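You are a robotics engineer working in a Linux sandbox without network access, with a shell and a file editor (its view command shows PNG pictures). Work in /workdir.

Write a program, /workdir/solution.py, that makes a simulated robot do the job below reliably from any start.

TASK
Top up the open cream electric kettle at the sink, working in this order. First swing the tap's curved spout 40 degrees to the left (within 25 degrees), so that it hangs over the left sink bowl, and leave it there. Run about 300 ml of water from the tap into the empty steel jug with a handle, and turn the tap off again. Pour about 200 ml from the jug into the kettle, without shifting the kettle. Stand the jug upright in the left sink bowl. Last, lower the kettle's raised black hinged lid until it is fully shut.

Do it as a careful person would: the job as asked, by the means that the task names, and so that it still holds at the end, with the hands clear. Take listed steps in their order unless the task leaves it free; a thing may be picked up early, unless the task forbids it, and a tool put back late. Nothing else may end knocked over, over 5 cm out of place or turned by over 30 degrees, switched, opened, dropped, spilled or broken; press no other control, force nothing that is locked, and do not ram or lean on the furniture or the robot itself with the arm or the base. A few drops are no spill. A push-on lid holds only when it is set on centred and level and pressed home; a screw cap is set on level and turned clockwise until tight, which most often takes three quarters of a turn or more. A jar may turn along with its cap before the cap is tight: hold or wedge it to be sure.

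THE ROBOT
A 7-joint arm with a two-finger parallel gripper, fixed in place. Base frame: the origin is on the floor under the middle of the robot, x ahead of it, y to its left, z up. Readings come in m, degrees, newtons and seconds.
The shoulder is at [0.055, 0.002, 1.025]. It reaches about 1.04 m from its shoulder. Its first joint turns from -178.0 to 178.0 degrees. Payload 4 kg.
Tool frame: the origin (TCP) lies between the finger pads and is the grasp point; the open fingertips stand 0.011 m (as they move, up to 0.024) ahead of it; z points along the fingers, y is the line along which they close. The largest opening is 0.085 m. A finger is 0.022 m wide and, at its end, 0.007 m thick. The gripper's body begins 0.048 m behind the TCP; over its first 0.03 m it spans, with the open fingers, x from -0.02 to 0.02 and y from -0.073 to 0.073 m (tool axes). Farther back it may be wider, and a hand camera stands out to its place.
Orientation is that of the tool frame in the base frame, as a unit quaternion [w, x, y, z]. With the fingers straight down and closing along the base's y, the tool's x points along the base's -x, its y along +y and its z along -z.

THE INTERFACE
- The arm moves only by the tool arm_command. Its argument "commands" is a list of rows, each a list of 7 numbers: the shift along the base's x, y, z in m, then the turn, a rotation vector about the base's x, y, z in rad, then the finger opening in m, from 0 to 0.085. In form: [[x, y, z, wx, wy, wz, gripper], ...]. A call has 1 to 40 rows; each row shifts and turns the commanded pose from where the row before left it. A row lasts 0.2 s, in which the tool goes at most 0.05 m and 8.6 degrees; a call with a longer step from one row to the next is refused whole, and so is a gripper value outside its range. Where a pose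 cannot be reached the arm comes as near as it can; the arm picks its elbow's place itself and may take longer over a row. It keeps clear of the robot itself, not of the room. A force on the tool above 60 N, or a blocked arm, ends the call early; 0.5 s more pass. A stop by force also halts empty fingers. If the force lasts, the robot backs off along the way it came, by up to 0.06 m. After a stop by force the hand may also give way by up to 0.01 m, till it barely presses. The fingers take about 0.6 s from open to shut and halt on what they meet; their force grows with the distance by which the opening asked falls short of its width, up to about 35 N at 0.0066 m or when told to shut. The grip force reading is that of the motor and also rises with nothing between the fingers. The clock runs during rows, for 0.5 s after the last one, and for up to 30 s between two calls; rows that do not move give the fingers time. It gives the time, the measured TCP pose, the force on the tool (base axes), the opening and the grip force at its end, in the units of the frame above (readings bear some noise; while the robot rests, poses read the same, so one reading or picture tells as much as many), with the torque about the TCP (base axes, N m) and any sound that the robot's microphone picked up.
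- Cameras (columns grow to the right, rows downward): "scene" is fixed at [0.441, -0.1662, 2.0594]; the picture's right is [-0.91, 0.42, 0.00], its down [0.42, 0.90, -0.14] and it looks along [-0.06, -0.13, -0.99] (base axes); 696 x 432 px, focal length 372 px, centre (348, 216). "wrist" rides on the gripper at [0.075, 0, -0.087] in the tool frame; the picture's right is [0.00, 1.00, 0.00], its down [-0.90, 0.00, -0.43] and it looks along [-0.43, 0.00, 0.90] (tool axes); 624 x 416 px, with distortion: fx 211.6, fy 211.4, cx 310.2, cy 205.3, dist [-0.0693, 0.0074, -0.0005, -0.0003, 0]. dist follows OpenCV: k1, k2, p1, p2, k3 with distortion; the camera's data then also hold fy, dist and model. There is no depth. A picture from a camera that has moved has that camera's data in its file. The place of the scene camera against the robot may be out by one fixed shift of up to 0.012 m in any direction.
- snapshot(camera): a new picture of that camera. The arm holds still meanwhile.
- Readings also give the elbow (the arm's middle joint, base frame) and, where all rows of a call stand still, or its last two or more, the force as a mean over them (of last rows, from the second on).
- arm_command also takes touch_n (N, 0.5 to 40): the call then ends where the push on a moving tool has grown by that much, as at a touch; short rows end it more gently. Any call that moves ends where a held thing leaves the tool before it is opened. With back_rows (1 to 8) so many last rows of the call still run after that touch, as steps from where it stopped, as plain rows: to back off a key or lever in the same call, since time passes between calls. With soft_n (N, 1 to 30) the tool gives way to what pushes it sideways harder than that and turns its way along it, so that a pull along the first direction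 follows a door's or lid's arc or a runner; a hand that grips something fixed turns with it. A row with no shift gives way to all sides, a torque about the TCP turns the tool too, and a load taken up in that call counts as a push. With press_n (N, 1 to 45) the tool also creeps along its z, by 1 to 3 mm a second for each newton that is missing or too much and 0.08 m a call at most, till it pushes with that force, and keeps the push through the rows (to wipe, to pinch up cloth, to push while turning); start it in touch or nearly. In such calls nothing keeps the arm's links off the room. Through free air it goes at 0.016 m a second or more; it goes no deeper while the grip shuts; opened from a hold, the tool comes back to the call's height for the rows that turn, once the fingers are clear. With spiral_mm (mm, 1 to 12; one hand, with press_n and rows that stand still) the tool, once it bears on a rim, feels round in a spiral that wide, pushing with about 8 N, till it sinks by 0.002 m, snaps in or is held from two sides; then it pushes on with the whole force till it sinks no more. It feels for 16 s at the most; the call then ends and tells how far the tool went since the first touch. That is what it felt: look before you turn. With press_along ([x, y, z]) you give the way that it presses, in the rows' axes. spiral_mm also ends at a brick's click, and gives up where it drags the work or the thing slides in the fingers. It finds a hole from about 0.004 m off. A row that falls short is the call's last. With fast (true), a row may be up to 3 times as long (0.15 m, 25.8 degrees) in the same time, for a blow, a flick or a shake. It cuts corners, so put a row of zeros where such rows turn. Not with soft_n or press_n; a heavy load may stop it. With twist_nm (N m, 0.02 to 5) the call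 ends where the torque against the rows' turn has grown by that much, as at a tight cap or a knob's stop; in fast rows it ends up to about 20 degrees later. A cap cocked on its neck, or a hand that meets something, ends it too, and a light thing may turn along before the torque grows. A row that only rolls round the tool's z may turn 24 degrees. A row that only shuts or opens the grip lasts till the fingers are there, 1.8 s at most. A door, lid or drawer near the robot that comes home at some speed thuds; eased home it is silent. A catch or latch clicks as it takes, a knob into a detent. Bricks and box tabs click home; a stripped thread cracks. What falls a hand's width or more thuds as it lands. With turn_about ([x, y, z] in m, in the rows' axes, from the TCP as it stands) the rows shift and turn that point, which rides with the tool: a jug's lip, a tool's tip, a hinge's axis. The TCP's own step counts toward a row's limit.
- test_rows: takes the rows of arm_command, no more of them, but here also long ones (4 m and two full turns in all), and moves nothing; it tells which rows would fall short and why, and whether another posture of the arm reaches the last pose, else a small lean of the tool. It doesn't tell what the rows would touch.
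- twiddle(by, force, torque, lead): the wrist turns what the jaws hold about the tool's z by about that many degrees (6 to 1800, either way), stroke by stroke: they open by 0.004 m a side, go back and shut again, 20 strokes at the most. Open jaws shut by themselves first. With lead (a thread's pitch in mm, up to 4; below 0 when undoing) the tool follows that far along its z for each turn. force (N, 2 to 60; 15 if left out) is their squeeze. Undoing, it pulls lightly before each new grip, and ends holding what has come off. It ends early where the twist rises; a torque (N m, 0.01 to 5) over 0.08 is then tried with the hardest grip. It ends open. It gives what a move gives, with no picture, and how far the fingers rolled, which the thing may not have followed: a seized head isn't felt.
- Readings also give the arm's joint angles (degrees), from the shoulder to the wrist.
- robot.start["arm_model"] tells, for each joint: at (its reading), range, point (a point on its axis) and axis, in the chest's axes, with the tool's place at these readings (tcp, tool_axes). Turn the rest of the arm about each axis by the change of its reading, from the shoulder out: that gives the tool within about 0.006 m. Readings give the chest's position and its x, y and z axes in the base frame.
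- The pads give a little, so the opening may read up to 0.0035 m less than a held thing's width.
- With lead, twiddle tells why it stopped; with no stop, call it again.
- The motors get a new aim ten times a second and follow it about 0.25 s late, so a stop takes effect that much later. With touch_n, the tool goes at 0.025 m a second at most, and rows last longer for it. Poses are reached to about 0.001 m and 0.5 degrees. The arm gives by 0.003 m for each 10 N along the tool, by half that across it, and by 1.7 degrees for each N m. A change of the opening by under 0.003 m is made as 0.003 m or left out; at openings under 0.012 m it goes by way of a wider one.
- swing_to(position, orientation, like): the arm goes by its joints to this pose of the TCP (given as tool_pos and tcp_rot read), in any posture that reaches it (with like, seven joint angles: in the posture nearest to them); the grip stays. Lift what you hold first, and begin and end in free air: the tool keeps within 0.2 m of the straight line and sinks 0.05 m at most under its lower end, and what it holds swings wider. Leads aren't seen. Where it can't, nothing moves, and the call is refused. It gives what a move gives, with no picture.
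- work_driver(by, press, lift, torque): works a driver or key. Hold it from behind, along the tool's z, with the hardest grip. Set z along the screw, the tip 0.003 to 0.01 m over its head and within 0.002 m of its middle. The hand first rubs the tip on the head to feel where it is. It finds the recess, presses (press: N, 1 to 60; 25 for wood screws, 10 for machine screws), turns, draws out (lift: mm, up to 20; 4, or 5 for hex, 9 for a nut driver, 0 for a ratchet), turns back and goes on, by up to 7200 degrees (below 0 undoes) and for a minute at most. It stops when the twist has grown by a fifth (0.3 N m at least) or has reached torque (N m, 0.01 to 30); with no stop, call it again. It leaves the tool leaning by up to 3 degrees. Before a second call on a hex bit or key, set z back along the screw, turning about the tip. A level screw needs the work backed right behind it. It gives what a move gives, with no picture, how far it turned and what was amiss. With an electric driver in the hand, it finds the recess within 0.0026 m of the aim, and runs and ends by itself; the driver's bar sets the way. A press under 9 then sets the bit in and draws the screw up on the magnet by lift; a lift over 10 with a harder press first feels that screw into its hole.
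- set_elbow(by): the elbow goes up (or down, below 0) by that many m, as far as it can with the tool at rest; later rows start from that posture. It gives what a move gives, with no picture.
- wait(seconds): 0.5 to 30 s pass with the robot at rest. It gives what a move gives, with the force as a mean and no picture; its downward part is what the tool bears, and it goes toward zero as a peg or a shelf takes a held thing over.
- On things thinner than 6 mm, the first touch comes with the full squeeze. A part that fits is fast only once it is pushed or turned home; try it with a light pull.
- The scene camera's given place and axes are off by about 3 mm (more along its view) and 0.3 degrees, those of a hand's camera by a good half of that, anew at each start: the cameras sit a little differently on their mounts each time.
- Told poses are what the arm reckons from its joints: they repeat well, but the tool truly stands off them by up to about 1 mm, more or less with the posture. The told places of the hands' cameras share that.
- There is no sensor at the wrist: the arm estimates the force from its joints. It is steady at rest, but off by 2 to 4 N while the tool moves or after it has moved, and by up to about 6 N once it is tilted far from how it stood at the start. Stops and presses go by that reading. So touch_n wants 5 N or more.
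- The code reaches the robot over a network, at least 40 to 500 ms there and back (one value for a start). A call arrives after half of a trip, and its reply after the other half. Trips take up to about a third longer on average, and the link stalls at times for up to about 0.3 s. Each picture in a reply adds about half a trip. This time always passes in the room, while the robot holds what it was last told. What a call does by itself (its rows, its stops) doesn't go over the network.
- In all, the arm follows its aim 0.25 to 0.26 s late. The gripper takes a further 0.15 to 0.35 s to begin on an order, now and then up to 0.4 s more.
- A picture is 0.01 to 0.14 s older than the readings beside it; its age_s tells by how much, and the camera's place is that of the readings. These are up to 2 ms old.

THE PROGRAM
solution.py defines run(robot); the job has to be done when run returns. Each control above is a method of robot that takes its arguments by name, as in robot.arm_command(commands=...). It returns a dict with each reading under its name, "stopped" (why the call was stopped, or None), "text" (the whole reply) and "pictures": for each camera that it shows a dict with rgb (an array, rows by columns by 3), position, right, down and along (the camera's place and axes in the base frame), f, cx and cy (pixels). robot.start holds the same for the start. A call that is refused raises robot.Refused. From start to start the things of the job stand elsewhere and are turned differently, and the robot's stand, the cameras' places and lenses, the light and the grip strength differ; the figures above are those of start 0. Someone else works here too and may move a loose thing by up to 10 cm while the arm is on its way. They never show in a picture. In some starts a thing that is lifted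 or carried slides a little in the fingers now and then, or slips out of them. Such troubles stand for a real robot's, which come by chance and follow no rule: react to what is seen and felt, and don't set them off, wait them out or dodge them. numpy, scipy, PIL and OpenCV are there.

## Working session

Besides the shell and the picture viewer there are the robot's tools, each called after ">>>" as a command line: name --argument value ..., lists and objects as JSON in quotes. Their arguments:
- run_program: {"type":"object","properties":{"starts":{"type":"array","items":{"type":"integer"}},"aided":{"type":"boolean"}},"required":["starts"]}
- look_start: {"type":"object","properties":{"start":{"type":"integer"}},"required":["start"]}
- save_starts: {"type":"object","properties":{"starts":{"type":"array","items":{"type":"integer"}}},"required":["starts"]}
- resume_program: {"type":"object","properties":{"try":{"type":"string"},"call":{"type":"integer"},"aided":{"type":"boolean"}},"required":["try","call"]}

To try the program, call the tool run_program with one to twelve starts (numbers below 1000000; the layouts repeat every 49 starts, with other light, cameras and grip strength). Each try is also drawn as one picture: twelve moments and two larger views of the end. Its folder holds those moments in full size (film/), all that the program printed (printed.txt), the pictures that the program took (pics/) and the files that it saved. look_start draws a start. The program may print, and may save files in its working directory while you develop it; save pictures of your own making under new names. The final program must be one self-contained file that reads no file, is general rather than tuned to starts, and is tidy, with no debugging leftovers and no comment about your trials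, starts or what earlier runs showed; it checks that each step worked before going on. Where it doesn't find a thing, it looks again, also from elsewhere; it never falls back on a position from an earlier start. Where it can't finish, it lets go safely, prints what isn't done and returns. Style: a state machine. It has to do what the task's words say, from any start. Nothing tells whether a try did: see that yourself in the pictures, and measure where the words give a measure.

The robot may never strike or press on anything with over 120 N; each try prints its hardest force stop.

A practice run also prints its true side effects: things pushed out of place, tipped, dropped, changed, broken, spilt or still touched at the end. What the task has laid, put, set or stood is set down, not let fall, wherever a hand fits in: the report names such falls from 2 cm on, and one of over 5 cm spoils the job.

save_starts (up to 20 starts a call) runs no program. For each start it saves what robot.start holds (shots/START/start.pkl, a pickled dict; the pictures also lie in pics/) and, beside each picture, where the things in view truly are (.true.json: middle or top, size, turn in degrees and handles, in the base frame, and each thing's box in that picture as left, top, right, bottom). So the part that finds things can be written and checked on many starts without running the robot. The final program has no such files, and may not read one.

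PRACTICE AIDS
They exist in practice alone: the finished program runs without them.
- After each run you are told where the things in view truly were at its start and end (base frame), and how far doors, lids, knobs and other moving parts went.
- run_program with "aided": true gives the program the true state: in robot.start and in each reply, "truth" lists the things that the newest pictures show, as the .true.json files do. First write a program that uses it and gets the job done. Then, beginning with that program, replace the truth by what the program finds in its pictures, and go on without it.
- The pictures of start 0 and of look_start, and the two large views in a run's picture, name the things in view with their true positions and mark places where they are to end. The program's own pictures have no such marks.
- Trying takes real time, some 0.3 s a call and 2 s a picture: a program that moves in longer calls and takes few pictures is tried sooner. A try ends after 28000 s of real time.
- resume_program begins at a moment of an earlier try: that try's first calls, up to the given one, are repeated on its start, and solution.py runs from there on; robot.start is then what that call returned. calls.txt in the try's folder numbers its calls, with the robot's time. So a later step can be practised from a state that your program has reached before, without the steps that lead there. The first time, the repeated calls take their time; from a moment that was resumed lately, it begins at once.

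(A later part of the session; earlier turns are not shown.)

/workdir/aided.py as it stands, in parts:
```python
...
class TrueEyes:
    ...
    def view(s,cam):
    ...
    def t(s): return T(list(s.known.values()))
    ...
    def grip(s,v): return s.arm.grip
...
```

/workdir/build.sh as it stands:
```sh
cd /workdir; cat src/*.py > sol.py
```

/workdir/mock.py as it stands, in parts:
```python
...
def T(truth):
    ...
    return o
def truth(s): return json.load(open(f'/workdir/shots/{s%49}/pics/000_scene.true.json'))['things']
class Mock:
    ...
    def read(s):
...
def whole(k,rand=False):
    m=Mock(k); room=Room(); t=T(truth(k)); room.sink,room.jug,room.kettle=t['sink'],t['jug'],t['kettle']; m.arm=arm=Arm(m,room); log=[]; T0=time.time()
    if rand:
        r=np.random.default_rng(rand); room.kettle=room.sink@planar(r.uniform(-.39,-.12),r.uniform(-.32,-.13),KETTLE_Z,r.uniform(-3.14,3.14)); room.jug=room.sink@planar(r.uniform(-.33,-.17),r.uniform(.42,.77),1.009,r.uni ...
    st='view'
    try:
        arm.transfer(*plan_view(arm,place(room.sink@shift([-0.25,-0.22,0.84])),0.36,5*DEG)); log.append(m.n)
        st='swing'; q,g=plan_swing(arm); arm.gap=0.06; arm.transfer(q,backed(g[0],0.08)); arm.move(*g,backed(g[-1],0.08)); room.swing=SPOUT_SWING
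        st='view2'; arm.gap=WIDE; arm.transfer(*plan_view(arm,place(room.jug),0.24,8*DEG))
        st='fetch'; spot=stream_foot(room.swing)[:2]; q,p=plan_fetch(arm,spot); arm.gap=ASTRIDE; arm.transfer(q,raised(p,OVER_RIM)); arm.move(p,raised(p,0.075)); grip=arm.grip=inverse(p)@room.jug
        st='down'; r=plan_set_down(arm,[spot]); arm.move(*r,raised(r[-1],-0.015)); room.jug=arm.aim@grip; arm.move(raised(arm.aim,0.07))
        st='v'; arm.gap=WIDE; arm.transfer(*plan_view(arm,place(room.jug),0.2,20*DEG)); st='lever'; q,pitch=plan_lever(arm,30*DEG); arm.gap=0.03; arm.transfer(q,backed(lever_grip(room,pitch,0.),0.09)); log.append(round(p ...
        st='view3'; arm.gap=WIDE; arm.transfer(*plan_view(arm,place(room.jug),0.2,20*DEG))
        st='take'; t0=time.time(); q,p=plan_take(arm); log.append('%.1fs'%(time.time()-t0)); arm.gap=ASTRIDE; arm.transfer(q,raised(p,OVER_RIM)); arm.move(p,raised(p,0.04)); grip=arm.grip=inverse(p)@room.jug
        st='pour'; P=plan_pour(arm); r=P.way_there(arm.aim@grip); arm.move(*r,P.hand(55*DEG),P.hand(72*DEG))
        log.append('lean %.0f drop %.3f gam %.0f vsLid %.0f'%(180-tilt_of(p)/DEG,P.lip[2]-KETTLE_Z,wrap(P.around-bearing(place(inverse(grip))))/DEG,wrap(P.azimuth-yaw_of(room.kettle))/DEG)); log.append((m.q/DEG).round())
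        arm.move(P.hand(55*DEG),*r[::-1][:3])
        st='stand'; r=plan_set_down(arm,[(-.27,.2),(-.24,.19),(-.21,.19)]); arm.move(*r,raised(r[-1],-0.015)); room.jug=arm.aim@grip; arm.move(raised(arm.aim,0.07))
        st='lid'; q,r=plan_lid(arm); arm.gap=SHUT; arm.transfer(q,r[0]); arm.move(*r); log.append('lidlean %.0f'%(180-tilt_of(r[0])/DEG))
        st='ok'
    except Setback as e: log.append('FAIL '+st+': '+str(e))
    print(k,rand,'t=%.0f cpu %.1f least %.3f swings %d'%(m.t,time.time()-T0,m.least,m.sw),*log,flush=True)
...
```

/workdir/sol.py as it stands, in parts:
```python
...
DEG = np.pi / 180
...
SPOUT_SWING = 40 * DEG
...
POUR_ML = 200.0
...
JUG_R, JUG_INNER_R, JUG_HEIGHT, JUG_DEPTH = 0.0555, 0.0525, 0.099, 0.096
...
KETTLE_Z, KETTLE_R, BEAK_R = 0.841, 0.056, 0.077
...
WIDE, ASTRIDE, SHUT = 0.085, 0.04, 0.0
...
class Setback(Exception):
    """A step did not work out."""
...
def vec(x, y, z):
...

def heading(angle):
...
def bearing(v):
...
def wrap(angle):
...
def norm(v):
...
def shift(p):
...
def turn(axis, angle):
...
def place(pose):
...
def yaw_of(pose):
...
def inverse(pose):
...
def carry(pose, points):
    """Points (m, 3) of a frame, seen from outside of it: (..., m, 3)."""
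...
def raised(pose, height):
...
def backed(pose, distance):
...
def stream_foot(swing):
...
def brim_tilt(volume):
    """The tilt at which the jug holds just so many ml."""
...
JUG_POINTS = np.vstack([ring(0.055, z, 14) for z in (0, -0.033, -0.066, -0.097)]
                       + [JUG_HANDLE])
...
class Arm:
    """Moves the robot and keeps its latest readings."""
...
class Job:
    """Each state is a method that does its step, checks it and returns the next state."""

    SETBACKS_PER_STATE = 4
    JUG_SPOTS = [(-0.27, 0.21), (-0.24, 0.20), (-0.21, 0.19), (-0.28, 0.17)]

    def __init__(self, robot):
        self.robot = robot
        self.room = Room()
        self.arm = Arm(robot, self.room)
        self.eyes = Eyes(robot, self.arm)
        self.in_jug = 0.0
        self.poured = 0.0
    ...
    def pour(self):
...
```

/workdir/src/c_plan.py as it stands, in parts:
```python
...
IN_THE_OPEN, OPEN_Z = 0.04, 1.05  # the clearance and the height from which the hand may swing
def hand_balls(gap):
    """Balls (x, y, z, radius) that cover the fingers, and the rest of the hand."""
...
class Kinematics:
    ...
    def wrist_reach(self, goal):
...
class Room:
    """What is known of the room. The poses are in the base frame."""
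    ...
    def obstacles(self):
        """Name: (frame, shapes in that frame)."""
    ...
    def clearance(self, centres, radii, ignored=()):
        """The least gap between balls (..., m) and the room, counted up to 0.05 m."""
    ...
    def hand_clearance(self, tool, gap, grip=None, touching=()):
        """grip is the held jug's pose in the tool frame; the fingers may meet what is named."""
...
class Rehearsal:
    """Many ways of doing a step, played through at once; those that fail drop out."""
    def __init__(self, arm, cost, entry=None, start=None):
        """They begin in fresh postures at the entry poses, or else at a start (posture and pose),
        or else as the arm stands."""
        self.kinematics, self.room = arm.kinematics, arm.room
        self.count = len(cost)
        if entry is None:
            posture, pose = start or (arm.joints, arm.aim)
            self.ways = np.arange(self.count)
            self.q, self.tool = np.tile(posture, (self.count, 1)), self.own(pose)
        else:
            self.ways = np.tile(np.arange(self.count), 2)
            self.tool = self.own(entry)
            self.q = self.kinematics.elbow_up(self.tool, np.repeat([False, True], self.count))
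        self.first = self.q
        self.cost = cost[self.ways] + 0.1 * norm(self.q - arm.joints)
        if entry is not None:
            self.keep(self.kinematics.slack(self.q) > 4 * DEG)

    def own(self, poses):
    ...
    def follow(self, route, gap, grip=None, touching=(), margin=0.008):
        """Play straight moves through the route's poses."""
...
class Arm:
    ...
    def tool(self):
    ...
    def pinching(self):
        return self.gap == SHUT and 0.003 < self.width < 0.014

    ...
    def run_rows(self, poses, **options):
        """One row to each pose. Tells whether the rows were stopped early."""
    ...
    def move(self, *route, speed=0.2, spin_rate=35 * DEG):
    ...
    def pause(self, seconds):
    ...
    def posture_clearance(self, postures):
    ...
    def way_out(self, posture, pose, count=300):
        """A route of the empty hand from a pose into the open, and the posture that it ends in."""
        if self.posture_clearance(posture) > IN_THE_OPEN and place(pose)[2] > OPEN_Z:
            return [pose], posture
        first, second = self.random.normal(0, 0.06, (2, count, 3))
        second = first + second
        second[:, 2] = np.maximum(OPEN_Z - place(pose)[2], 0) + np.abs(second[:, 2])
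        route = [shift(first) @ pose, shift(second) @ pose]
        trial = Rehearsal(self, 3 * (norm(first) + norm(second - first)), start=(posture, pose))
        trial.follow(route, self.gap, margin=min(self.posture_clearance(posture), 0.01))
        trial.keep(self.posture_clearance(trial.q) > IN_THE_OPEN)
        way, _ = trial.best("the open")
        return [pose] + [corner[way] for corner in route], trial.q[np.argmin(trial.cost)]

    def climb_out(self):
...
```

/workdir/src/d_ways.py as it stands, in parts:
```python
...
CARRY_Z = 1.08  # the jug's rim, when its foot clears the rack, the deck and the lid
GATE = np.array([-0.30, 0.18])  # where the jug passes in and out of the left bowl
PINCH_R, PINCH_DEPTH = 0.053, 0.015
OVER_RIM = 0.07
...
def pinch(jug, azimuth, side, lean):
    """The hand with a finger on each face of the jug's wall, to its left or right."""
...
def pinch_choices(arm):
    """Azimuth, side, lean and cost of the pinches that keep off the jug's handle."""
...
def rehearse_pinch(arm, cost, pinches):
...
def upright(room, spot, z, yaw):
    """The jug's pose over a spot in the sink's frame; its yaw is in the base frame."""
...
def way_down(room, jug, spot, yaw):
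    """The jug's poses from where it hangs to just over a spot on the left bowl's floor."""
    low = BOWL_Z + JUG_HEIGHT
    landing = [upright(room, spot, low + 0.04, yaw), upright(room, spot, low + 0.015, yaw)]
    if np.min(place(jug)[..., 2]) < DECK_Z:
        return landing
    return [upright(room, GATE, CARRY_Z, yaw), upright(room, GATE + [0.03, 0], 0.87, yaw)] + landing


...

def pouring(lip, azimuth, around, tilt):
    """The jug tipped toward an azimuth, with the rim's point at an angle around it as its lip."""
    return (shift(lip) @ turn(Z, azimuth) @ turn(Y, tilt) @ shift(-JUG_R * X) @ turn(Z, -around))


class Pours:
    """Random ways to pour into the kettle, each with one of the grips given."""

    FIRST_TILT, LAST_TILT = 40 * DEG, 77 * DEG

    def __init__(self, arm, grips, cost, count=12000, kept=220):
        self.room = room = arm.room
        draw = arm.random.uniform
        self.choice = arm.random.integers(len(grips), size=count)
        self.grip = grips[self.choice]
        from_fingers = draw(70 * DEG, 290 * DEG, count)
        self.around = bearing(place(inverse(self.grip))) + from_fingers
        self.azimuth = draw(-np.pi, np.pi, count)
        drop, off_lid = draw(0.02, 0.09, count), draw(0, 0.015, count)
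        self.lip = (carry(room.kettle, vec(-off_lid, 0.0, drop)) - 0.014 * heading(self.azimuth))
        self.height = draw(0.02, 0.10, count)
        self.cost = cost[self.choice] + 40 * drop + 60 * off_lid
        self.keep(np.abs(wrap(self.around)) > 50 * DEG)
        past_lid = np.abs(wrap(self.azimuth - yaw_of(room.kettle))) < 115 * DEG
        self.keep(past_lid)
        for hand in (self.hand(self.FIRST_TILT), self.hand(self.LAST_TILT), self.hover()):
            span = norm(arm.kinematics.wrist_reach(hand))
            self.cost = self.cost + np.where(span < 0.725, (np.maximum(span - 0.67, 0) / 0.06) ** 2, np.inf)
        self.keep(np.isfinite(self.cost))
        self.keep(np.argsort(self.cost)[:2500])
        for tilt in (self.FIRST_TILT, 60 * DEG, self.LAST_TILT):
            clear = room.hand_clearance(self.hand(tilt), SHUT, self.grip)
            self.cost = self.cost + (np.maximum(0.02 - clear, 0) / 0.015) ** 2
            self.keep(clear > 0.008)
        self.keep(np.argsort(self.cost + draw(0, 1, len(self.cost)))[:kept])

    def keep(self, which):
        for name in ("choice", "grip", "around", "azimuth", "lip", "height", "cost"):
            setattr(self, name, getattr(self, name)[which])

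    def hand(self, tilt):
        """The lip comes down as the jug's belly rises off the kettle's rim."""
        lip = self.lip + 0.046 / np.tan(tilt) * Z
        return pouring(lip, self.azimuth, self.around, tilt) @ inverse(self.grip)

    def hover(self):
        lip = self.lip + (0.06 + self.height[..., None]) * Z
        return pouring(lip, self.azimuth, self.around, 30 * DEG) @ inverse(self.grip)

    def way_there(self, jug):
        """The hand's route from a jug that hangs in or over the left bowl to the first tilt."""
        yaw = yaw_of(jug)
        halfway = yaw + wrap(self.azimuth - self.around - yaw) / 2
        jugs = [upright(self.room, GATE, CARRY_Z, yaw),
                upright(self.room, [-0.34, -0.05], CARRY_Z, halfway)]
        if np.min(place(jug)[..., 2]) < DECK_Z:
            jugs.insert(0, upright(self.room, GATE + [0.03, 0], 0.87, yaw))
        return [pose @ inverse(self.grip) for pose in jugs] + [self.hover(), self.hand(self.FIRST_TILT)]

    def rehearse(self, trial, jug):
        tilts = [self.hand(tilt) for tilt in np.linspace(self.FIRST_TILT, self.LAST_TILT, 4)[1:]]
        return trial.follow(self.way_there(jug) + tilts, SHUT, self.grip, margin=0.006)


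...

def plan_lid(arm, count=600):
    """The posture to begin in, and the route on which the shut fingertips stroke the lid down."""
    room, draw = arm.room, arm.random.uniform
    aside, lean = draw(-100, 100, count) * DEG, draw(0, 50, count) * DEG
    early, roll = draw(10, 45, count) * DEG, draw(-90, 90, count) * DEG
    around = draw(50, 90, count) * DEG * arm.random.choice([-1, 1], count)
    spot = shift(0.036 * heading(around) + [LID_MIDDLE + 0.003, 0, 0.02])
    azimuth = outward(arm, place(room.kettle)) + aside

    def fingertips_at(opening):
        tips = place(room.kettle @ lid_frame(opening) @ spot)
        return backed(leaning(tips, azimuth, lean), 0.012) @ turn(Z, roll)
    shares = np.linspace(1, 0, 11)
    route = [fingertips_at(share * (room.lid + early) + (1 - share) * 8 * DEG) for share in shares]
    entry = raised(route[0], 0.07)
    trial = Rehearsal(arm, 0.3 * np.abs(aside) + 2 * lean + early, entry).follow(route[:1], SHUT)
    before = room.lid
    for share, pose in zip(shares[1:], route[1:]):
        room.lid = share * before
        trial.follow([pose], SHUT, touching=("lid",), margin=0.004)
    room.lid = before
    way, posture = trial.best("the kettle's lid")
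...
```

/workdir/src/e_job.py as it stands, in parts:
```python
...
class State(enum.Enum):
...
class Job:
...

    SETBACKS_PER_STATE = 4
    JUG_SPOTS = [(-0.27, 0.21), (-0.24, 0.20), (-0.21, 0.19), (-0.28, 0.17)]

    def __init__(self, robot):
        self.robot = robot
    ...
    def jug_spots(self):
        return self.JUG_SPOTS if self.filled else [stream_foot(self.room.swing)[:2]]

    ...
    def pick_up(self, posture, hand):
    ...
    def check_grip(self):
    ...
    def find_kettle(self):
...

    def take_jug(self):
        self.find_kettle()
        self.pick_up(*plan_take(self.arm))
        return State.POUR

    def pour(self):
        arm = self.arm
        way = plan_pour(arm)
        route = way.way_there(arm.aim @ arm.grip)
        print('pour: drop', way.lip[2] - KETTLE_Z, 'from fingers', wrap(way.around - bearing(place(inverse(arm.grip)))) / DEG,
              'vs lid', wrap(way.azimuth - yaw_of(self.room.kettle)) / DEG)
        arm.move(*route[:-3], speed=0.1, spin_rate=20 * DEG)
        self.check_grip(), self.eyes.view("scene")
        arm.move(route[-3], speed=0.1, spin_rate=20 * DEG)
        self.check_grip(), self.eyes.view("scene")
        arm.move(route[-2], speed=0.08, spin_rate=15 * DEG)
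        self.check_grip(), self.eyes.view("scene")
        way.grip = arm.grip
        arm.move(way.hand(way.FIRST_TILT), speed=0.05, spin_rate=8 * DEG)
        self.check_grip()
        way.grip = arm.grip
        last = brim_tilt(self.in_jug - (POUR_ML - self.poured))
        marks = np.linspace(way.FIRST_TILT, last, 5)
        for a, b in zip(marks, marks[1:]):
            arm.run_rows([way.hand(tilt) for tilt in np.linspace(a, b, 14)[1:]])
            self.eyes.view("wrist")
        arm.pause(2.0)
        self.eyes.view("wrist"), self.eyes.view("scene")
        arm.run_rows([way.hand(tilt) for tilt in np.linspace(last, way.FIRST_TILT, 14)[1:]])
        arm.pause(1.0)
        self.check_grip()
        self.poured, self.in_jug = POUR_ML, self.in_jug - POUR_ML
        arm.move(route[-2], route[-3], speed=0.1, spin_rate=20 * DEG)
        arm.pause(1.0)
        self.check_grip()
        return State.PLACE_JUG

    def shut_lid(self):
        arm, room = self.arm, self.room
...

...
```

```bash
cd /workdir && export OMP_NUM_THREADS=1 OPENBLAS_NUM_THREADS=1; python3 - <<'E'
s=open('src/d_ways.py').read()
a=s.index('class Pours:'); b=s.index('def plan_lid')
s=s[:a]+'''class Pours:
    """Random ways to pour into the kettle, each with one of the grips given.

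    A way's numbers are the lip's angle from the fingers, the azimuth of the pour, the lip's
    height over the kettle, its shift away from the lid, and the height that it comes in at.
    """

    FIRST_TILT, LAST_TILT = 40 * DEG, 78 * DEG
    LOW = np.array([70 * DEG, -2 * np.pi, 0.02, 0.0, 0.02])
    HIGH = np.array([290 * DEG, 2 * np.pi, 0.09, 0.012, 0.10])
    SCATTER = np.array([15 * DEG, 15 * DEG, 0.015, 0.004, 0.02])

    def __init__(self, arm, grips, cost, like=None, count=12000, kept=200):
        self.room = room = arm.room
        self.choice = arm.random.integers(len(grips), size=count)
        self.grip = grips[self.choice]
        self.numbers = arm.random.uniform(self.LOW, self.HIGH, (count, 5))
        if like is not None:
            scatter = arm.random.uniform(0, 1, (count // 4, 1)) * self.SCATTER
            self.numbers[::4] = np.clip(arm.random.normal(like, scatter), self.LOW, self.HIGH)
        self.cost = cost[self.choice] + self.numbers[:, 2:4] @ [60, 60]
        self.keep(np.abs(wrap(self.around)) > 50 * DEG)
        self.keep(np.abs(wrap(self.numbers[:, 1] - yaw_of(room.kettle))) < 115 * DEG)
        for hand in (self.hand(self.FIRST_TILT), self.hand(self.LAST_TILT), self.hover()):
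            span = norm(arm.kinematics.wrist_reach(hand))
            self.cost = self.cost + np.where(span < 0.725, (np.maximum(span - 0.67, 0) / 0.06) ** 2, np.inf)
        self.keep(np.isfinite(self.cost))
        for tilt in (self.LAST_TILT, self.FIRST_TILT, 60 * DEG):
            clear = room.hand_clearance(self.hand(tilt), SHUT, self.grip)
            self.cost = self.cost + (np.maximum(0.02 - clear, 0) / 0.015) ** 2
            self.keep(clear > 0.008)
        self.keep(np.argsort(self.cost + arm.random.exponential(4, len(self.cost)))[:kept])

    def keep(self, which):
        for name in ("choice", "grip", "numbers", "cost"):
            setattr(self, name, getattr(self, name)[which])

    @property
    def around(self):
        """The lip's angle from the jug's handle."""
        return bearing(place(inverse(self.grip))) + self.numbers[..., 0]

    def hand(self, tilt, higher=0.0):
        """The lip comes down as the jug's belly rises off the kettle's rim."""
        _, azimuth, height, off_lid, _ = self.numbers.T
        over = shift(vec(-off_lid, 0.0, height + higher + 0.046 / np.tan(tilt)))
        lip = place(self.room.kettle @ over) - 0.014 * heading(azimuth)
        jug = shift(lip) @ turn(Z, azimuth) @ turn(Y, tilt) @ shift(-JUG_R * X) @ turn(Z, -self.around)
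        return jug @ inverse(self.grip)

    def hover(self):
        return self.hand(30 * DEG, self.numbers[..., 4] - 0.02)

    def way_there(self, jug):
        """The hand's route from a jug that hangs over the left bowl to the hover."""
        yaw = yaw_of(jug)
        halfway = yaw + wrap(self.numbers[..., 1] - self.around - yaw) / 2
        return [upright(self.room, [-0.34, -0.05], CARRY_Z, halfway) @ inverse(self.grip), self.hover()]

    def rehearse(self, trial, jug):
        tilts = [self.hand(tilt) for tilt in np.linspace(self.FIRST_TILT, self.LAST_TILT, 4)]
        return trial.follow(self.way_there(jug) + tilts, SHUT, self.grip, margin=0.006)


def way_up(room, yaw):
    """The jug's poses from the left bowl's floor to over its rim."""
    return [upright(room, GATE + [0.03, 0], 0.87, yaw), upright(room, GATE, CARRY_Z, yaw)]


def plan_take(arm):
    """The posture to begin in, a pinch with which the jug can be poured from and brought back,
    and the numbers of that pour."""
    room, jug = arm.room, arm.room.jug
    azimuth, side, lean, cost = pinch_choices(arm)
    pinches = pinch(jug, azimuth, side, lean)
    grips = inverse(pinches) @ jug
    jugs = [upright(room, JUG_SPOTS[-2], place(jug)[2] + 0.015, yaw_of(jug))] + way_up(room, yaw_of(jug))
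    lift = rehearse_pinch(arm, cost, pinches)
    lift.follow([pose @ inverse(grips) for pose in jugs], SHUT, grips, margin=0.006).best("the jug")
    like, best = None, None
    for _ in range(3):
        pours = Pours(arm, grips[lift.ways], lift.cost, like)
        start = lift.q[pours.choice], lift.tool[pours.choice]
        trial = pours.rehearse(Rehearsal(arm, pours.cost, start=start), jug)
        if len(trial.ways) and (best is None or trial.cost.min() < best[0]):
            way, _ = trial.best("pour into the kettle")
            like, best = pours.numbers[way], (trial.cost.min(), pours.choice[way])
    if best is None:
        raise Setback("found no clear way to pour into the kettle")
    return lift.first[best[1]], pinches[lift.ways[best[1]]], like


def plan_pour(arm, like):
    """The best way to pour with the jug as it is held."""
    pours = Pours(arm, arm.grip[None], np.zeros(1), like)
    trial = pours.rehearse(Rehearsal(arm, pours.cost), arm.aim @ arm.grip)
    way, _ = trial.best("pour into the kettle")
    pours.keep(way)
    return pours


'''+s[b:]
a=s.index('def pouring'); b=s.index('class Pours:')
s=s[:a]+s[b:]
s=s.replace('''PINCH_R, PINCH_DEPTH''','''JUG_SPOTS = [(-0.25, 0.21), (-0.24, 0.17), (-0.22, 0.21), (-0.22, 0.25), (-0.19, 0.21),
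             (-0.20, 0.18), (-0.175, 0.17)]  # for the jug at the end, the best first
PINCH_R, PINCH_DEPTH''')
s=s.replace('''    return [upright(room, GATE, CARRY_Z, yaw), upright(room, GATE + [0.03, 0], 0.87, yaw)] + landing''','''    return way_up(room, yaw)[::-1] + landing''')
open('src/d_ways.py','w').write(s)
s=open('src/c_plan.py').read()
s=s.replace("self.q, self.tool = np.tile(posture, (self.count, 1)), self.own(pose)","self.q, self.tool = np.broadcast_to(posture, (self.count, 7)), self.own(pose)")
s=s.replace('''        self.cost = cost[self.ways] + 0.1 * norm(self.q - arm.joints)
        if entry is not None:
''','''        self.cost = cost[self.ways]
        if entry is not None:
            self.cost = self.cost + 0.1 * norm(self.q - arm.joints)
''')
open('src/c_plan.py','w').write(s)
s=open('mock.py').read()
s=s.replace("q,p=plan_take(arm)","q,p,like=plan_take(arm)").replace("st='pour'; P=plan_pour(arm);","st='pour'; arm.move(*[j@inverse(grip) for j in way_up(room,yaw_of(room.jug))]); P=plan_pour(arm,like);").replace("arm.move(*r,P.hand(55*DEG),P.hand(72*DEG))","arm.move(*r,P.hand(40*DEG),P.hand(55*DEG),P.hand(72*DEG))")
s=s.replace("P.lip[2]-KETTLE_Z","P.numbers[2]").replace("P.azimuth","P.numbers[1]").replace("arm.move(P.hand(55*DEG),*r[::-1][:3])","arm.move(P.hand(55*DEG),P.hand(40*DEG),*r[::-1])").replace("[(-.27,.2),(-.24,.19),(-.21,.19)]","JUG_SPOTS").replace("st='lid';","log.append('end %.2f'%place(inverse(room.sink)@room.jug)[0]); st='lid';")
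open('mock.py','w').write(s)
E
sh build.sh;  (python3 mock.py "range(0,24)" > v/m1.txt &  python3 mock.py "range(24,49)" > v/m2.txt; wait); cat v/m1.txt v/m2.txt | sed 's/\[.*\]//' | cut -c1-150
```

```text
0 False t=44 cpu 4.7 least 0.029 swings 11 2 25 FAIL take: found no clear way to the jug
1 False t=45 cpu 4.8 least 0.032 swings 11 2 25 FAIL take: found no clear way to the jug
2 False t=45 cpu 5.3 least 0.019 swings 11 2 25 FAIL take: found no clear way to the jug
3 False t=45 cpu 3.8 least 0.019 swings 11 2 25 FAIL take: found no clear way to the jug
4 False t=45 cpu 5.0 least 0.032 swings 11 2 25 FAIL take: found no clear way to the jug
5 False t=47 cpu 5.7 least 0.029 swings 12 2 25 FAIL take: found no clear way to the jug
6 False t=44 cpu 4.7 least 0.019 swings 11 2 25 FAIL take: found no clear way to the jug
7 False t=44 cpu 4.9 least 0.019 swings 11 2 15 FAIL take: found no clear way to the jug
8 False t=52 cpu 8.5 least 0.032 swings 11 2 25 FAIL take: found no clear way to the jug
9 False t=44 cpu 4.7 least 0.031 swings 11 2 25 FAIL take: found no clear way to the jug
10 False t=44 cpu 4.2 least 0.031 swings 11 2 25 FAIL take: found no clear way to the jug
11 False t=45 cpu 4.9 least 0.033 swings 11 3 15 FAIL take: found no clear way to the jug
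12 False t=48 cpu 5.8 least 0.029 swings 12 2 25 FAIL take: found no clear way to the jug
13 False t=45 cpu 4.7 least 0.033 swings 11 2 25 FAIL take: found no clear way to the jug
14 False t=48 cpu 4.5 least 0.030 swings 12 2 15 FAIL take: found no clear way to the jug
15 False t=44 cpu 5.6 least 0.030 swings 11 3 25 FAIL take: found no clear way to the jug
16 False t=46 cpu 3.7 least 0.033 swings 11 2 25 FAIL take: found no clear way to the jug
17 False t=44 cpu 6.6 least 0.019 swings 10 2 25 FAIL take: found no clear way to the jug
18 False t=46 cpu 4.1 least 0.031 swings 11 3 25 FAIL take: found no clear way to the jug
19 False t=44 cpu 4.9 least 0.029 swings 11 2 25 FAIL take: found no clear way to the jug
20 False t=45 cpu 8.3 least 0.029 swings 12 3 25 FAIL take: found no clear way to the jug
21 False t=43 cpu 5.1 least 0.030 swings 11 2 15 FAIL take: found no clear way to the jug
22 False t=45 cpu 5.9 least 0.019 swings 11 2 25 FAIL take: found no clear way to the jug
23 False t=45 cpu 4.2 least 0.032 swings 11 2 25 FAIL take: found no clear way to the jug
24 False t=46 cpu 5.1 least 0.030 swings 12 3 15 FAIL take: found no clear way to the jug
25 False t=43 cpu 7.4 least 0.033 swings 11 3 25 FAIL take: found no clear way to the jug
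26 False t=45 cpu 4.5 least 0.019 swings 11 2 25 FAIL take: found no clear way to the jug
27 False t=43 cpu 5.1 least 0.030 swings 11 2 15 FAIL take: found no clear way to the jug
28 False t=43 cpu 4.6 least 0.030 swings 11 2 25 FAIL take: found no clear way to the jug
29 False t=45 cpu 4.9 least 0.032 swings 11 2 25 FAIL take: found no clear way to the jug
30 False t=46 cpu 6.1 least 0.019 swings 10 2 25 FAIL take: found no clear way to the jug
31 False t=44 cpu 4.6 least 0.019 swings 11 2 25 FAIL take: found no clear way to the jug
32 False t=51 cpu 6.9 least 0.033 swings 13 3 15 FAIL take: found no clear way to the jug
33 False t=43 cpu 7.7 least 0.032 swings 10 2 25 FAIL take: found no clear way to the jug
34 False t=43 cpu 7.2 least 0.019 swings 10 2 25 FAIL take: found no clear way to the jug
35 False t=45 cpu 4.0 least 0.031 swings 10 2 25 FAIL take: found no clear way to the jug
36 False t=47 cpu 4.3 least 0.031 swings 9 1 25 FAIL take: found no clear way to the jug
37 False t=43 cpu 4.8 least 0.030 swings 11 2 15 FAIL take: found no clear way to the jug
38 False t=45 cpu 5.1 least 0.031 swings 11 2 25 FAIL take: found no clear way to the jug
39 False t=43 cpu 4.8 least 0.030 swings 11 2 25 FAIL take: found no clear way to the jug
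40 False t=46 cpu 6.2 least 0.031 swings 10 2 25 FAIL take: found no clear way to the jug
41 False t=44 cpu 5.0 least 0.019 swings 11 2 25 FAIL take: found no clear way to the jug
42 False t=44 cpu 5.1 least 0.031 swings 10 2 25 FAIL take: found no clear way to the jug
43 False t=45 cpu 4.2 least 0.032 swings 11 2 25 FAIL take: found no clear way to the jug
44 False t=46 cpu 4.2 least 0.031 swings 11 2 15 FAIL take: found no clear way to the jug
45 False t=44 cpu 4.5 least 0.033 swings 11 3 25 FAIL take: found no clear way to the jug
46 False t=44 cpu 4.1 least 0.033 swings 11 2 25 FAIL take: found no clear way to the jug
47 False t=44 cpu 4.2 least 0.019 swings 11 3 25 FAIL take: found no clear way to the jug
48 False t=43 cpu 5.7 least 0.031 swings 10 2 25 FAIL take: found no clear way to the jug
```

```bash
cd /workdir && export OMP_NUM_THREADS=1 OPENBLAS_NUM_THREADS=1; python3 - <<'E'
s=open('src/d_ways.py').read()
s=s.replace('''    jugs = [upright(room, JUG_SPOTS[-2], place(jug)[2] + 0.015, yaw_of(jug))] + way_up(room, yaw_of(jug))
''','''    jugs = [raised(jug, 0.04), upright(room, JUG_SPOTS[-2], place(jug)[2] + 0.015, yaw_of(jug)),
            *way_up(room, yaw_of(jug))]
''')
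open('src/d_ways.py','w').write(s)
E
sh build.sh;  (python3 mock.py "range(0,24)" > v/m1.txt &  python3 mock.py "range(24,49)" > v/m2.txt; wait); cat v/m1.txt v/m2.txt | sed 's/\[.*\]//' | cut -c1-150
```

```text
0 False t=81 cpu 11.5 least 0.029 swings 15 2 25 2.1s lean 40 drop 0.026 gam 179 vsLid 55  end -0.22 lidlean 30
1 False t=82 cpu 14.4 least 0.032 swings 14 2 25 3.5s lean 30 drop 0.062 gam -178 vsLid 43  end -0.25 lidlean 8
2 False t=81 cpu 10.7 least 0.019 swings 13 2 25 1.6s lean 20 drop 0.061 gam 167 vsLid -11  end -0.25 lidlean 21
3 False t=77 cpu 12.0 least 0.019 swings 14 2 25 3.8s lean 30 drop 0.043 gam 157 vsLid 23  end -0.25 lidlean 3
4 False t=78 cpu 13.0 least 0.032 swings 13 2 25 4.3s lean 30 drop 0.032 gam -108 vsLid 36  end -0.25 lidlean 2
5 False t=85 cpu 13.6 least 0.029 swings 14 2 25 3.5s lean 30 drop 0.032 gam -163 vsLid 33  end -0.25 lidlean 1
6 False t=83 cpu 12.5 least 0.019 swings 13 2 25 3.3s lean 20 drop 0.038 gam -140 vsLid -30  end -0.25 lidlean 5
7 False t=76 cpu 10.4 least 0.019 swings 13 2 15 2.4s lean 30 drop 0.029 gam 167 vsLid 49  end -0.25 lidlean 28
8 False t=91 cpu 15.7 least 0.032 swings 14 2 25 3.5s lean 30 drop 0.045 gam 143 vsLid -34  end -0.25 lidlean 1
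9 False t=83 cpu 13.3 least 0.031 swings 14 2 25 3.7s lean 20 drop 0.059 gam -171 vsLid 37  end -0.24 lidlean 3
10 False t=75 cpu 12.1 least 0.031 swings 14 2 25 3.7s lean 30 drop 0.036 gam -165 vsLid -34  end -0.25 lidlean 24
11 False t=73 cpu 10.5 least 0.029 swings 13 3 15 2.6s lean 30 drop 0.083 gam -165 vsLid -30  end -0.25 lidlean 6
12 False t=86 cpu 15.4 least 0.029 swings 15 2 25 4.6s lean 20 drop 0.090 gam -138 vsLid -74  end -0.25 lidlean 1
13 False t=78 cpu 11.9 least 0.028 swings 14 2 25 3.2s lean 20 drop 0.074 gam 154 vsLid 45  end -0.25 lidlean 6
14 False t=87 cpu 10.0 least 0.030 swings 14 2 15 2.4s lean 30 drop 0.061 gam 180 vsLid 26  end -0.25 lidlean 7
15 False t=75 cpu 12.1 least 0.029 swings 13 3 25 3.5s lean 30 drop 0.032 gam 144 vsLid 44  end -0.25 lidlean 7
16 False t=86 cpu 12.8 least 0.033 swings 14 2 25 4.3s lean 30 drop 0.045 gam -140 vsLid 36  end -0.25 lidlean 8
17 False t=84 cpu 13.9 least 0.019 swings 13 2 25 2.9s lean 30 drop 0.040 gam -141 vsLid 39  end -0.25 lidlean 3
18 False t=75 cpu 11.2 least 0.031 swings 13 3 25 3.7s lean 30 drop 0.058 gam -161 vsLid 40  end -0.25 lidlean 6
19 False t=73 cpu 10.4 least 0.029 swings 13 2 25 2.7s lean 30 drop 0.088 gam 172 vsLid 56  end -0.25 lidlean 1
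20 False t=50 cpu 11.4 least 0.029 swings 13 3 25 3.3s FAIL take: found no clear way to go in
21 False t=74 cpu 13.3 least 0.030 swings 13 2 15 4.3s lean 30 drop 0.034 gam 177 vsLid -36  end -0.25 lidlean 0
22 False t=50 cpu 9.1 least 0.019 swings 12 2 25 3.1s FAIL take: found no clear way to go in
23 False t=80 cpu 9.6 least 0.032 swings 13 2 25 2.2s lean 30 drop 0.041 gam -154 vsLid 36  end -0.25 lidlean 6
24 False t=82 cpu 13.0 least 0.030 swings 15 3 15 3.4s lean 30 drop 0.052 gam -165 vsLid 40  end -0.25 lidlean 2
25 False t=74 cpu 15.3 least 0.033 swings 13 3 25 4.0s lean 30 drop 0.090 gam -164 vsLid -70  end -0.25 lidlean 5
26 False t=77 cpu 12.2 least 0.019 swings 13 2 25 4.0s lean 30 drop 0.090 gam 70 vsLid -64  end -0.25 lidlean 6
27 False t=82 cpu 12.8 least 0.030 swings 15 2 15 2.4s lean 40 drop 0.078 gam -169 vsLid -5  end -0.22 lidlean 26
28 False t=78 cpu 11.1 least 0.030 swings 13 2 25 2.8s lean 30 drop 0.069 gam -176 vsLid 44  end -0.25 lidlean 0
29 False t=89 cpu 12.8 least 0.031 swings 16 2 25 3.1s lean 30 drop 0.073 gam -180 vsLid -21  end -0.25 lidlean 17
30 False t=86 cpu 13.5 least 0.019 swings 13 2 25 2.5s lean 30 drop 0.043 gam -166 vsLid -15  end -0.25 lidlean 16
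31 False t=82 cpu 13.1 least 0.019 swings 14 2 25 3.5s lean 30 drop 0.053 gam -151 vsLid -37  end -0.25 lidlean 3
32 False t=89 cpu 13.9 least 0.030 swings 16 3 15 3.0s lean 30 drop 0.071 gam 166 vsLid 44  end -0.25 lidlean 7
33 False t=74 cpu 14.8 least 0.032 swings 12 2 25 4.0s lean 30 drop 0.032 gam -164 vsLid -52  end -0.25 lidlean 4
34 False t=81 cpu 14.6 least 0.019 swings 12 2 25 3.4s lean 20 drop 0.079 gam 129 vsLid 44  end -0.25 lidlean 5
35 False t=73 cpu 10.3 least 0.031 swings 12 2 25 2.8s lean 30 drop 0.089 gam 161 vsLid 54  end -0.25 lidlean 2
36 False t=86 cpu 12.0 least 0.031 swings 12 1 25 2.8s lean 20 drop 0.071 gam 160 vsLid 47  end -0.25 lidlean 1
37 False t=83 cpu 11.1 least 0.030 swings 15 2 15 2.4s lean 30 drop 0.032 gam -160 vsLid -31  end -0.25 lidlean 10
38 False t=75 cpu 11.4 least 0.031 swings 13 2 25 3.4s lean 30 drop 0.074 gam 163 vsLid 48  end -0.25 lidlean 3
39 False t=73 cpu 12.5 least 0.030 swings 13 2 25 4.2s lean 30 drop 0.055 gam -167 vsLid 42  end -0.25 lidlean 8
40 False t=82 cpu 12.7 least 0.031 swings 12 2 25 3.1s lean 30 drop 0.035 gam 175 vsLid 37  end -0.25 lidlean 0
41 False t=78 cpu 11.4 least 0.019 swings 13 2 25 3.0s lean 30 drop 0.062 gam 121 vsLid 51  end -0.25 lidlean 2
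42 False t=84 cpu 13.5 least 0.031 swings 14 2 25 3.8s lean 30 drop 0.075 gam -79 vsLid 48  end -0.25 lidlean 1
43 False t=76 cpu 11.5 least 0.032 swings 13 2 25 3.8s lean 30 drop 0.031 gam -166 vsLid -34  end -0.25 lidlean 4
44 False t=79 cpu 9.2 least 0.031 swings 14 2 15 1.6s lean 40 drop 0.085 gam -70 vsLid 11  end -0.25 lidlean 24
45 False t=77 cpu 12.1 least 0.031 swings 14 3 25 3.7s lean 30 drop 0.059 gam 177 vsLid -44  end -0.25 lidlean 16
46 False t=44 cpu 4.4 least 0.033 swings 11 2 25 FAIL take: found no clear way to pour into the kettle
47 False t=81 cpu 9.9 least 0.019 swings 13 3 25 2.1s lean 20 drop 0.058 gam -176 vsLid 43  end -0.25 lidlean 1
48 False t=79 cpu 13.4 least 0.031 swings 12 2 25 4.5s lean 30 drop 0.035 gam -113 vsLid 35  end -0.25 lidlean 3
```

```bash
cd /workdir && export OMP_NUM_THREADS=1 OPENBLAS_NUM_THREADS=1; python3 - <<'E'
s=open('src/d_ways.py').read()
s=s.replace('''    A way's numbers are the lip's angle from the fingers, the azimuth of the pour, the lip's
    height over the kettle, its shift away from the lid, and the height that it comes in at.
''','''    A way's numbers are the lip's angle from the fingers, the azimuth of the pour, the lip's
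    least height over the kettle, how steeply it comes down to that, its shift away from the
    lid, and how much higher the jug comes in.
''')
s=s.replace('''    LOW = np.array([70 * DEG, -2 * np.pi, 0.02, 0.0, 0.02])
    HIGH = np.array([290 * DEG, 2 * np.pi, 0.09, 0.012, 0.10])
    SCATTER = np.array([15 * DEG, 15 * DEG, 0.015, 0.004, 0.02])
''','''    LOW = np.array([70 * DEG, -2 * np.pi, 0.01, 0.04, 0.0, 0.0])
    HIGH = np.array([290 * DEG, 2 * np.pi, 0.11, 0.11, 0.012, 0.06])
    SCATTER = np.array([15 * DEG, 15 * DEG, 0.02, 0.02, 0.004, 0.02])
''')
s=s.replace("(count, 5))","(count, 6))").replace("self.numbers[:, 2:4] @ [60, 60]","self.numbers[:, 2:5] @ [60, 35, 60]")
s=s.replace('''        _, azimuth, height, off_lid, _ = self.numbers.T
        over = shift(vec(-off_lid, 0.0, height + higher + 0.046 / np.tan(tilt)))''','''        _, azimuth, height, steepness, off_lid, _ = self.numbers.T
        over = shift(vec(-off_lid, 0.0, height + higher + steepness / np.tan(tilt)))''')
s=s.replace("self.hand(30 * DEG, self.numbers[..., 4] - 0.02)","self.hand(32 * DEG, self.numbers[..., 5])")
s=s.replace('''    like, best = None, None
    for _ in range(3):
''','''    like, best = None, None
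    for _ in range(4):
''')
open('src/d_ways.py','w').write(s)
s=open('src/c_plan.py').read()
s=s.replace('''        trial.follow(route, self.gap, margin=min(self.posture_clearance(posture), 0.01))
        trial.keep(self.posture_clearance(trial.q) > IN_THE_OPEN)
        way, _ = trial.best("the open")
        return [pose] + [corner[way] for corner in route], trial.q[np.argmin(trial.cost)]
''','''        margin = min(self.posture_clearance(posture) - 0.002, 0.01)
        trial.follow(route, self.gap, margin=margin)
        trial.keep(self.posture_clearance(trial.q) > IN_THE_OPEN)
        trial.first = trial.q
        way, outside = trial.follow([route[0], pose], self.gap, margin=margin).best("the open")
        return [pose] + [corner[way] for corner in route], outside
''')
open('src/c_plan.py','w').write(s)
s=open('mock.py').read()
s=s.replace("'lean %.0f drop %.3f gam","'lean %.0f drop %.3f-%.3f gam").replace("P.numbers[2],","P.numbers[2]+P.numbers[3]/np.tan(50*DEG),P.numbers[2]+P.numbers[3]/np.tan(70*DEG),")
open('mock.py','w').write(s)
E
sh build.sh;  (python3 mock.py "[0,1,11,12,13,19,20,22,25,26]" > v/m1.txt &  python3 mock.py "[27,29,34,35,38,42,44,46,2]" > v/m2.txt; wait); cat v/m1.txt v/m2.txt | sed 's/\[.*\]//' | cut -c1-150
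```

```text
0 False t=83 cpu 12.6 least 0.029 swings 14 2 25 2.7s lean 40 drop 0.071-0.045 gam -137 vsLid -51  end -0.22 lidlean 22
1 False t=85 cpu 15.3 least 0.031 swings 15 2 25 4.6s lean 30 drop 0.101-0.075 gam -166 vsLid 44  end -0.25 lidlean 1
11 False t=74 cpu 11.1 least 0.029 swings 13 3 15 3.5s lean 30 drop 0.129-0.103 gam -158 vsLid -24  end -0.25 lidlean 2
12 False t=90 cpu 17.0 least 0.029 swings 16 2 25 6.4s lean 20 drop 0.135-0.113 gam -110 vsLid -70  end -0.25 lidlean 2
13 False t=75 cpu 12.8 least 0.032 swings 13 2 25 4.4s lean 30 drop 0.115-0.090 gam 167 vsLid 54  end -0.25 lidlean 3
19 False t=72 cpu 12.6 least 0.029 swings 13 2 25 4.2s lean 30 drop 0.132-0.106 gam -153 vsLid 49  end -0.25 lidlean 1
20 False t=81 cpu 16.0 least 0.029 swings 14 3 25 4.5s lean 30 drop 0.107-0.078 gam -169 vsLid 34  end -0.25 lidlean 5
22 False t=83 cpu 14.2 least 0.019 swings 14 2 25 4.1s lean 20 drop 0.116-0.089 gam -146 vsLid 22  end -0.25 lidlean 5
25 False t=81 cpu 17.3 least 0.033 swings 13 3 25 5.6s lean 30 drop 0.133-0.114 gam -146 vsLid -72  end -0.25 lidlean 1
26 False t=74 cpu 14.1 least 0.019 swings 13 2 25 5.1s lean 30 drop 0.135-0.116 gam 144 vsLid -61  end -0.25 lidlean 13
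27 False t=76 cpu 11.9 least 0.020 swings 14 2 15 3.5s lean 30 drop 0.116-0.090 gam -155 vsLid 43  end -0.25 lidlean 30
29 False t=88 cpu 14.3 least 0.031 swings 17 2 25 3.9s lean 30 drop 0.107-0.064 gam -174 vsLid -19  end -0.25 lidlean 26
34 False t=79 cpu 14.9 least 0.019 swings 12 2 25 4.4s lean 20 drop 0.137-0.114 gam -128 vsLid 18  end -0.25 lidlean 1
35 False t=74 cpu 11.1 least 0.031 swings 13 2 25 4.0s lean 30 drop 0.127-0.103 gam 163 vsLid 52  end -0.25 lidlean 2
38 False t=81 cpu 13.4 least 0.031 swings 13 2 25 4.6s lean 30 drop 0.113-0.082 gam 180 vsLid 48  end -0.25 lidlean 1
42 False t=76 cpu 13.7 least 0.031 swings 13 2 25 4.7s lean 30 drop 0.118-0.078 gam -88 vsLid 45  end -0.25 lidlean 2
44 False t=79 cpu 10.2 least 0.031 swings 14 2 15 2.6s lean 40 drop 0.125-0.099 gam -70 vsLid 11  end -0.25 lidlean 22
46 False t=76 cpu 10.9 least 0.031 swings 14 2 25 3.4s lean 30 drop 0.155-0.127 gam -152 vsLid -21  end -0.25 lidlean 9
2 False t=83 cpu 11.0 least 0.019 swings 13 2 25 2.3s lean 20 drop 0.103-0.084 gam 160 vsLid -14  end -0.25 lidlean 24
```

```bash
cd /workdir && export OMP_NUM_THREADS=1 OPENBLAS_NUM_THREADS=1; cat > t5.py <<'E'
from mock import *
for k in eval(sys.argv[1]):
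    m=Mock(k); room=Room(); t=T(truth(k)); room.sink,room.kettle=t['sink'],t['kettle']; room.swing=SPOUT_SWING; m.arm=arm=Arm(m,room)
    room.jug=upright(room,stream_foot(SPOUT_SWING)[:2],.744,yaw_of(room.sink))
    q,p,like=plan_take(arm); grip=inverse(p)@room.jug
    print(k,'kettle',place(inverse(room.sink)@room.kettle)[:2],'hinge %.0f'%(wrap(yaw_of(room.kettle)-yaw_of(room.sink))/DEG),'pour az %.0f'%(wrap(like[1]-yaw_of(room.sink))/DEG),'gam %.0f'%(like[0]/DEG),like[2:])
    P=Pours(arm,grip[None],np.zeros(1),like); P.keep(0); P.numbers=like.copy(); P.numbers[2]-=0.03
    for tl in (40,55,70,78):
        h=P.hand(tl*DEG); f,r=hand_balls(0); o=[]
        names=list(room.obstacles())
        for part,(c,rad) in dict(fing=(carry(h,f[:,:3]),f[:,3]),body=(carry(h,r[:5,:3]),r[:5,3]),cam=(carry(h,r[5:,:3]),r[5:,3]),jug=(carry(h@grip,JUG_POINTS),.004),wrist=(place(backed(h,.31))[None],.06)).items():
            for n in names:
                d=room.clearance(c,rad,[x for x in names if x!=n])
                if d<0.02 and n!='jug': o.append('%s-%s %.0f'%(part,n,d*1000))
        print('   ',tl,'span %.2f'%norm(arm.kinematics.wrist_reach(h)),o)
E
python3 t5.py "[11,12,19,26,34,35,46]"
```

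```text
11 kettle [-0.297 -0.295] hinge 60 pour az 21 gam 174 [0.064 0.06  0.    0.04 ]
    40 span 0.60 ['jug-furniture 13']
    55 span 0.63 ['jug-furniture 7']
    70 span 0.66 ['fing-lid 11', 'jug-furniture 9']
    78 span 0.68 ['fing-lid -3', 'jug-furniture 12']
12 kettle [-0.323 -0.14 ] hinge -83 pour az -149 gam 193 [0.102 0.04  0.001 0.033]
    40 span 0.46 ['jug-furniture 7']
    55 span 0.42 ['jug-furniture 2', 'jug-lid 15']
    70 span 0.39 ['jug-furniture 8', 'jug-lid 8']
    78 span 0.38 ['jug-furniture 16', 'jug-lid 7']
19 kettle [-0.354 -0.244] hinge -4 pour az 49 gam 183 [0.086 0.051 0.    0.04 ]
    40 span 0.47 ['jug-furniture 7']
    55 span 0.47 ['jug-furniture 0']
    70 span 0.47 ['jug-furniture 8', 'jug-lid 14']
    78 span 0.48 ['jug-furniture 11', 'jug-lid 12']
26 kettle [-0.219 -0.148] hinge -87 pour az -153 gam 177 [0.103 0.04  0.    0.04 ]
    40 span 0.51 ['jug-furniture 10']
    55 span 0.46 ['jug-furniture 14', 'jug-lid 16']
    70 span 0.41 ['jug-furniture 16', 'jug-lid 7']
    78 span 0.40 ['jug-lid 5']
34 kettle [-0.388 -0.265] hinge 56 pour az 110 gam 162 [0.079 0.043 0.003 0.056]
    40 span 0.52 ['jug-furniture 7']
    55 span 0.45 ['jug-furniture 6']
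    70 span 0.41 ['fing-lid 12', 'jug-furniture 13', 'jug-lid 16']
    78 span 0.39 ['fing-lid -2', 'jug-furniture 15', 'jug-lid 14']
35 kettle [-0.27  -0.321] hinge 113 pour az 169 gam 144 [0.083 0.062 0.    0.049]
    40 span 0.49 ['jug-furniture 19']
    55 span 0.43 ['jug-furniture 15']
    70 span 0.40 ['fing-lid 4', 'jug-furniture 17', 'jug-lid 11']
    78 span 0.39 ['fing-lid -12', 'body-lid 12', 'jug-furniture 20', 'jug-lid 9', 'wrist-furniture 2']
46 kettle [-0.157 -0.133] hinge -80 pour az -100 gam 154 [0.106 0.056 0.008 0.004]
    40 span 0.60 ['jug-furniture 5', 'jug-lever 17']
    55 span 0.61 ['jug-furniture -7', 'jug-lever 18']
    70 span 0.63 ['jug-furniture -3']
    78 span 0.63 ['jug-furniture 2']
```

```bash
cd /workdir && python3 - <<'E'
s=open('src/e_job.py').read()
s=s.replace('''    JUG_SPOTS = [(-0.27, 0.21), (-0.24, 0.20), (-0.21, 0.19), (-0.28, 0.17)]
''','').replace("self.JUG_SPOTS","JUG_SPOTS")
a=s.index('    def take_jug'); b=s.index('    def shut_lid')
s=s[:a]+'''    def take_jug(self):
        self.find_kettle()
        posture, hand, self.pour_numbers = plan_take(self.arm)
        self.pick_up(posture, hand)
        return State.POUR

    def carry_jug(self, *route):
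        self.arm.move(*route, speed=0.1, spin_rate=20 * DEG)
        return self.check_grip()

    def pour(self):
        arm, room = self.arm, self.room
        self.carry_jug(*[jug @ inverse(arm.grip) for jug in way_up(room, yaw_of(arm.aim @ arm.grip))])
        self.eyes.view("scene")
        way = plan_pour(arm, self.pour_numbers)
        route = way.way_there(arm.aim @ arm.grip)
        print('pour:', np.round(way.numbers, 3), 'vs lid', wrap(way.numbers[1] - yaw_of(room.kettle)) / DEG)
        self.carry_jug(*route)
        way.grip = arm.grip
        arm.move(way.hand(way.FIRST_TILT), speed=0.05, spin_rate=8 * DEG)
        arm.pause(1.5)
        self.check_grip()
        way.grip = arm.grip
        last = brim_tilt(self.in_jug - (POUR_ML - self.poured) - 15)
        marks = np.linspace(way.FIRST_TILT, last, 4)
        for a, b in zip(marks, marks[1:]):
            arm.run_rows([way.hand(tilt) for tilt in np.linspace(a, b, 16)[1:]])
            self.eyes.view("wrist")
        arm.pause(2.0)
        self.eyes.view("wrist")
        arm.run_rows([way.hand(tilt) for tilt in np.linspace(last, way.FIRST_TILT, 14)[1:]])
        arm.pause(2.0)
        self.check_grip()
        self.poured, self.in_jug = POUR_ML, self.in_jug - POUR_ML
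        arm.move(*route[::-1], speed=0.1, spin_rate=20 * DEG)
        return State.PLACE_JUG

'''+s[b:]
open('src/e_job.py','w').write(s)
s=open('src/c_plan.py').read()
s=s.replace("0.003 < self.width < 0.014","0.003 < self.width < 0.017")
open('src/c_plan.py','w').write(s)
E
sh build.sh
```

```text
(no output)
```

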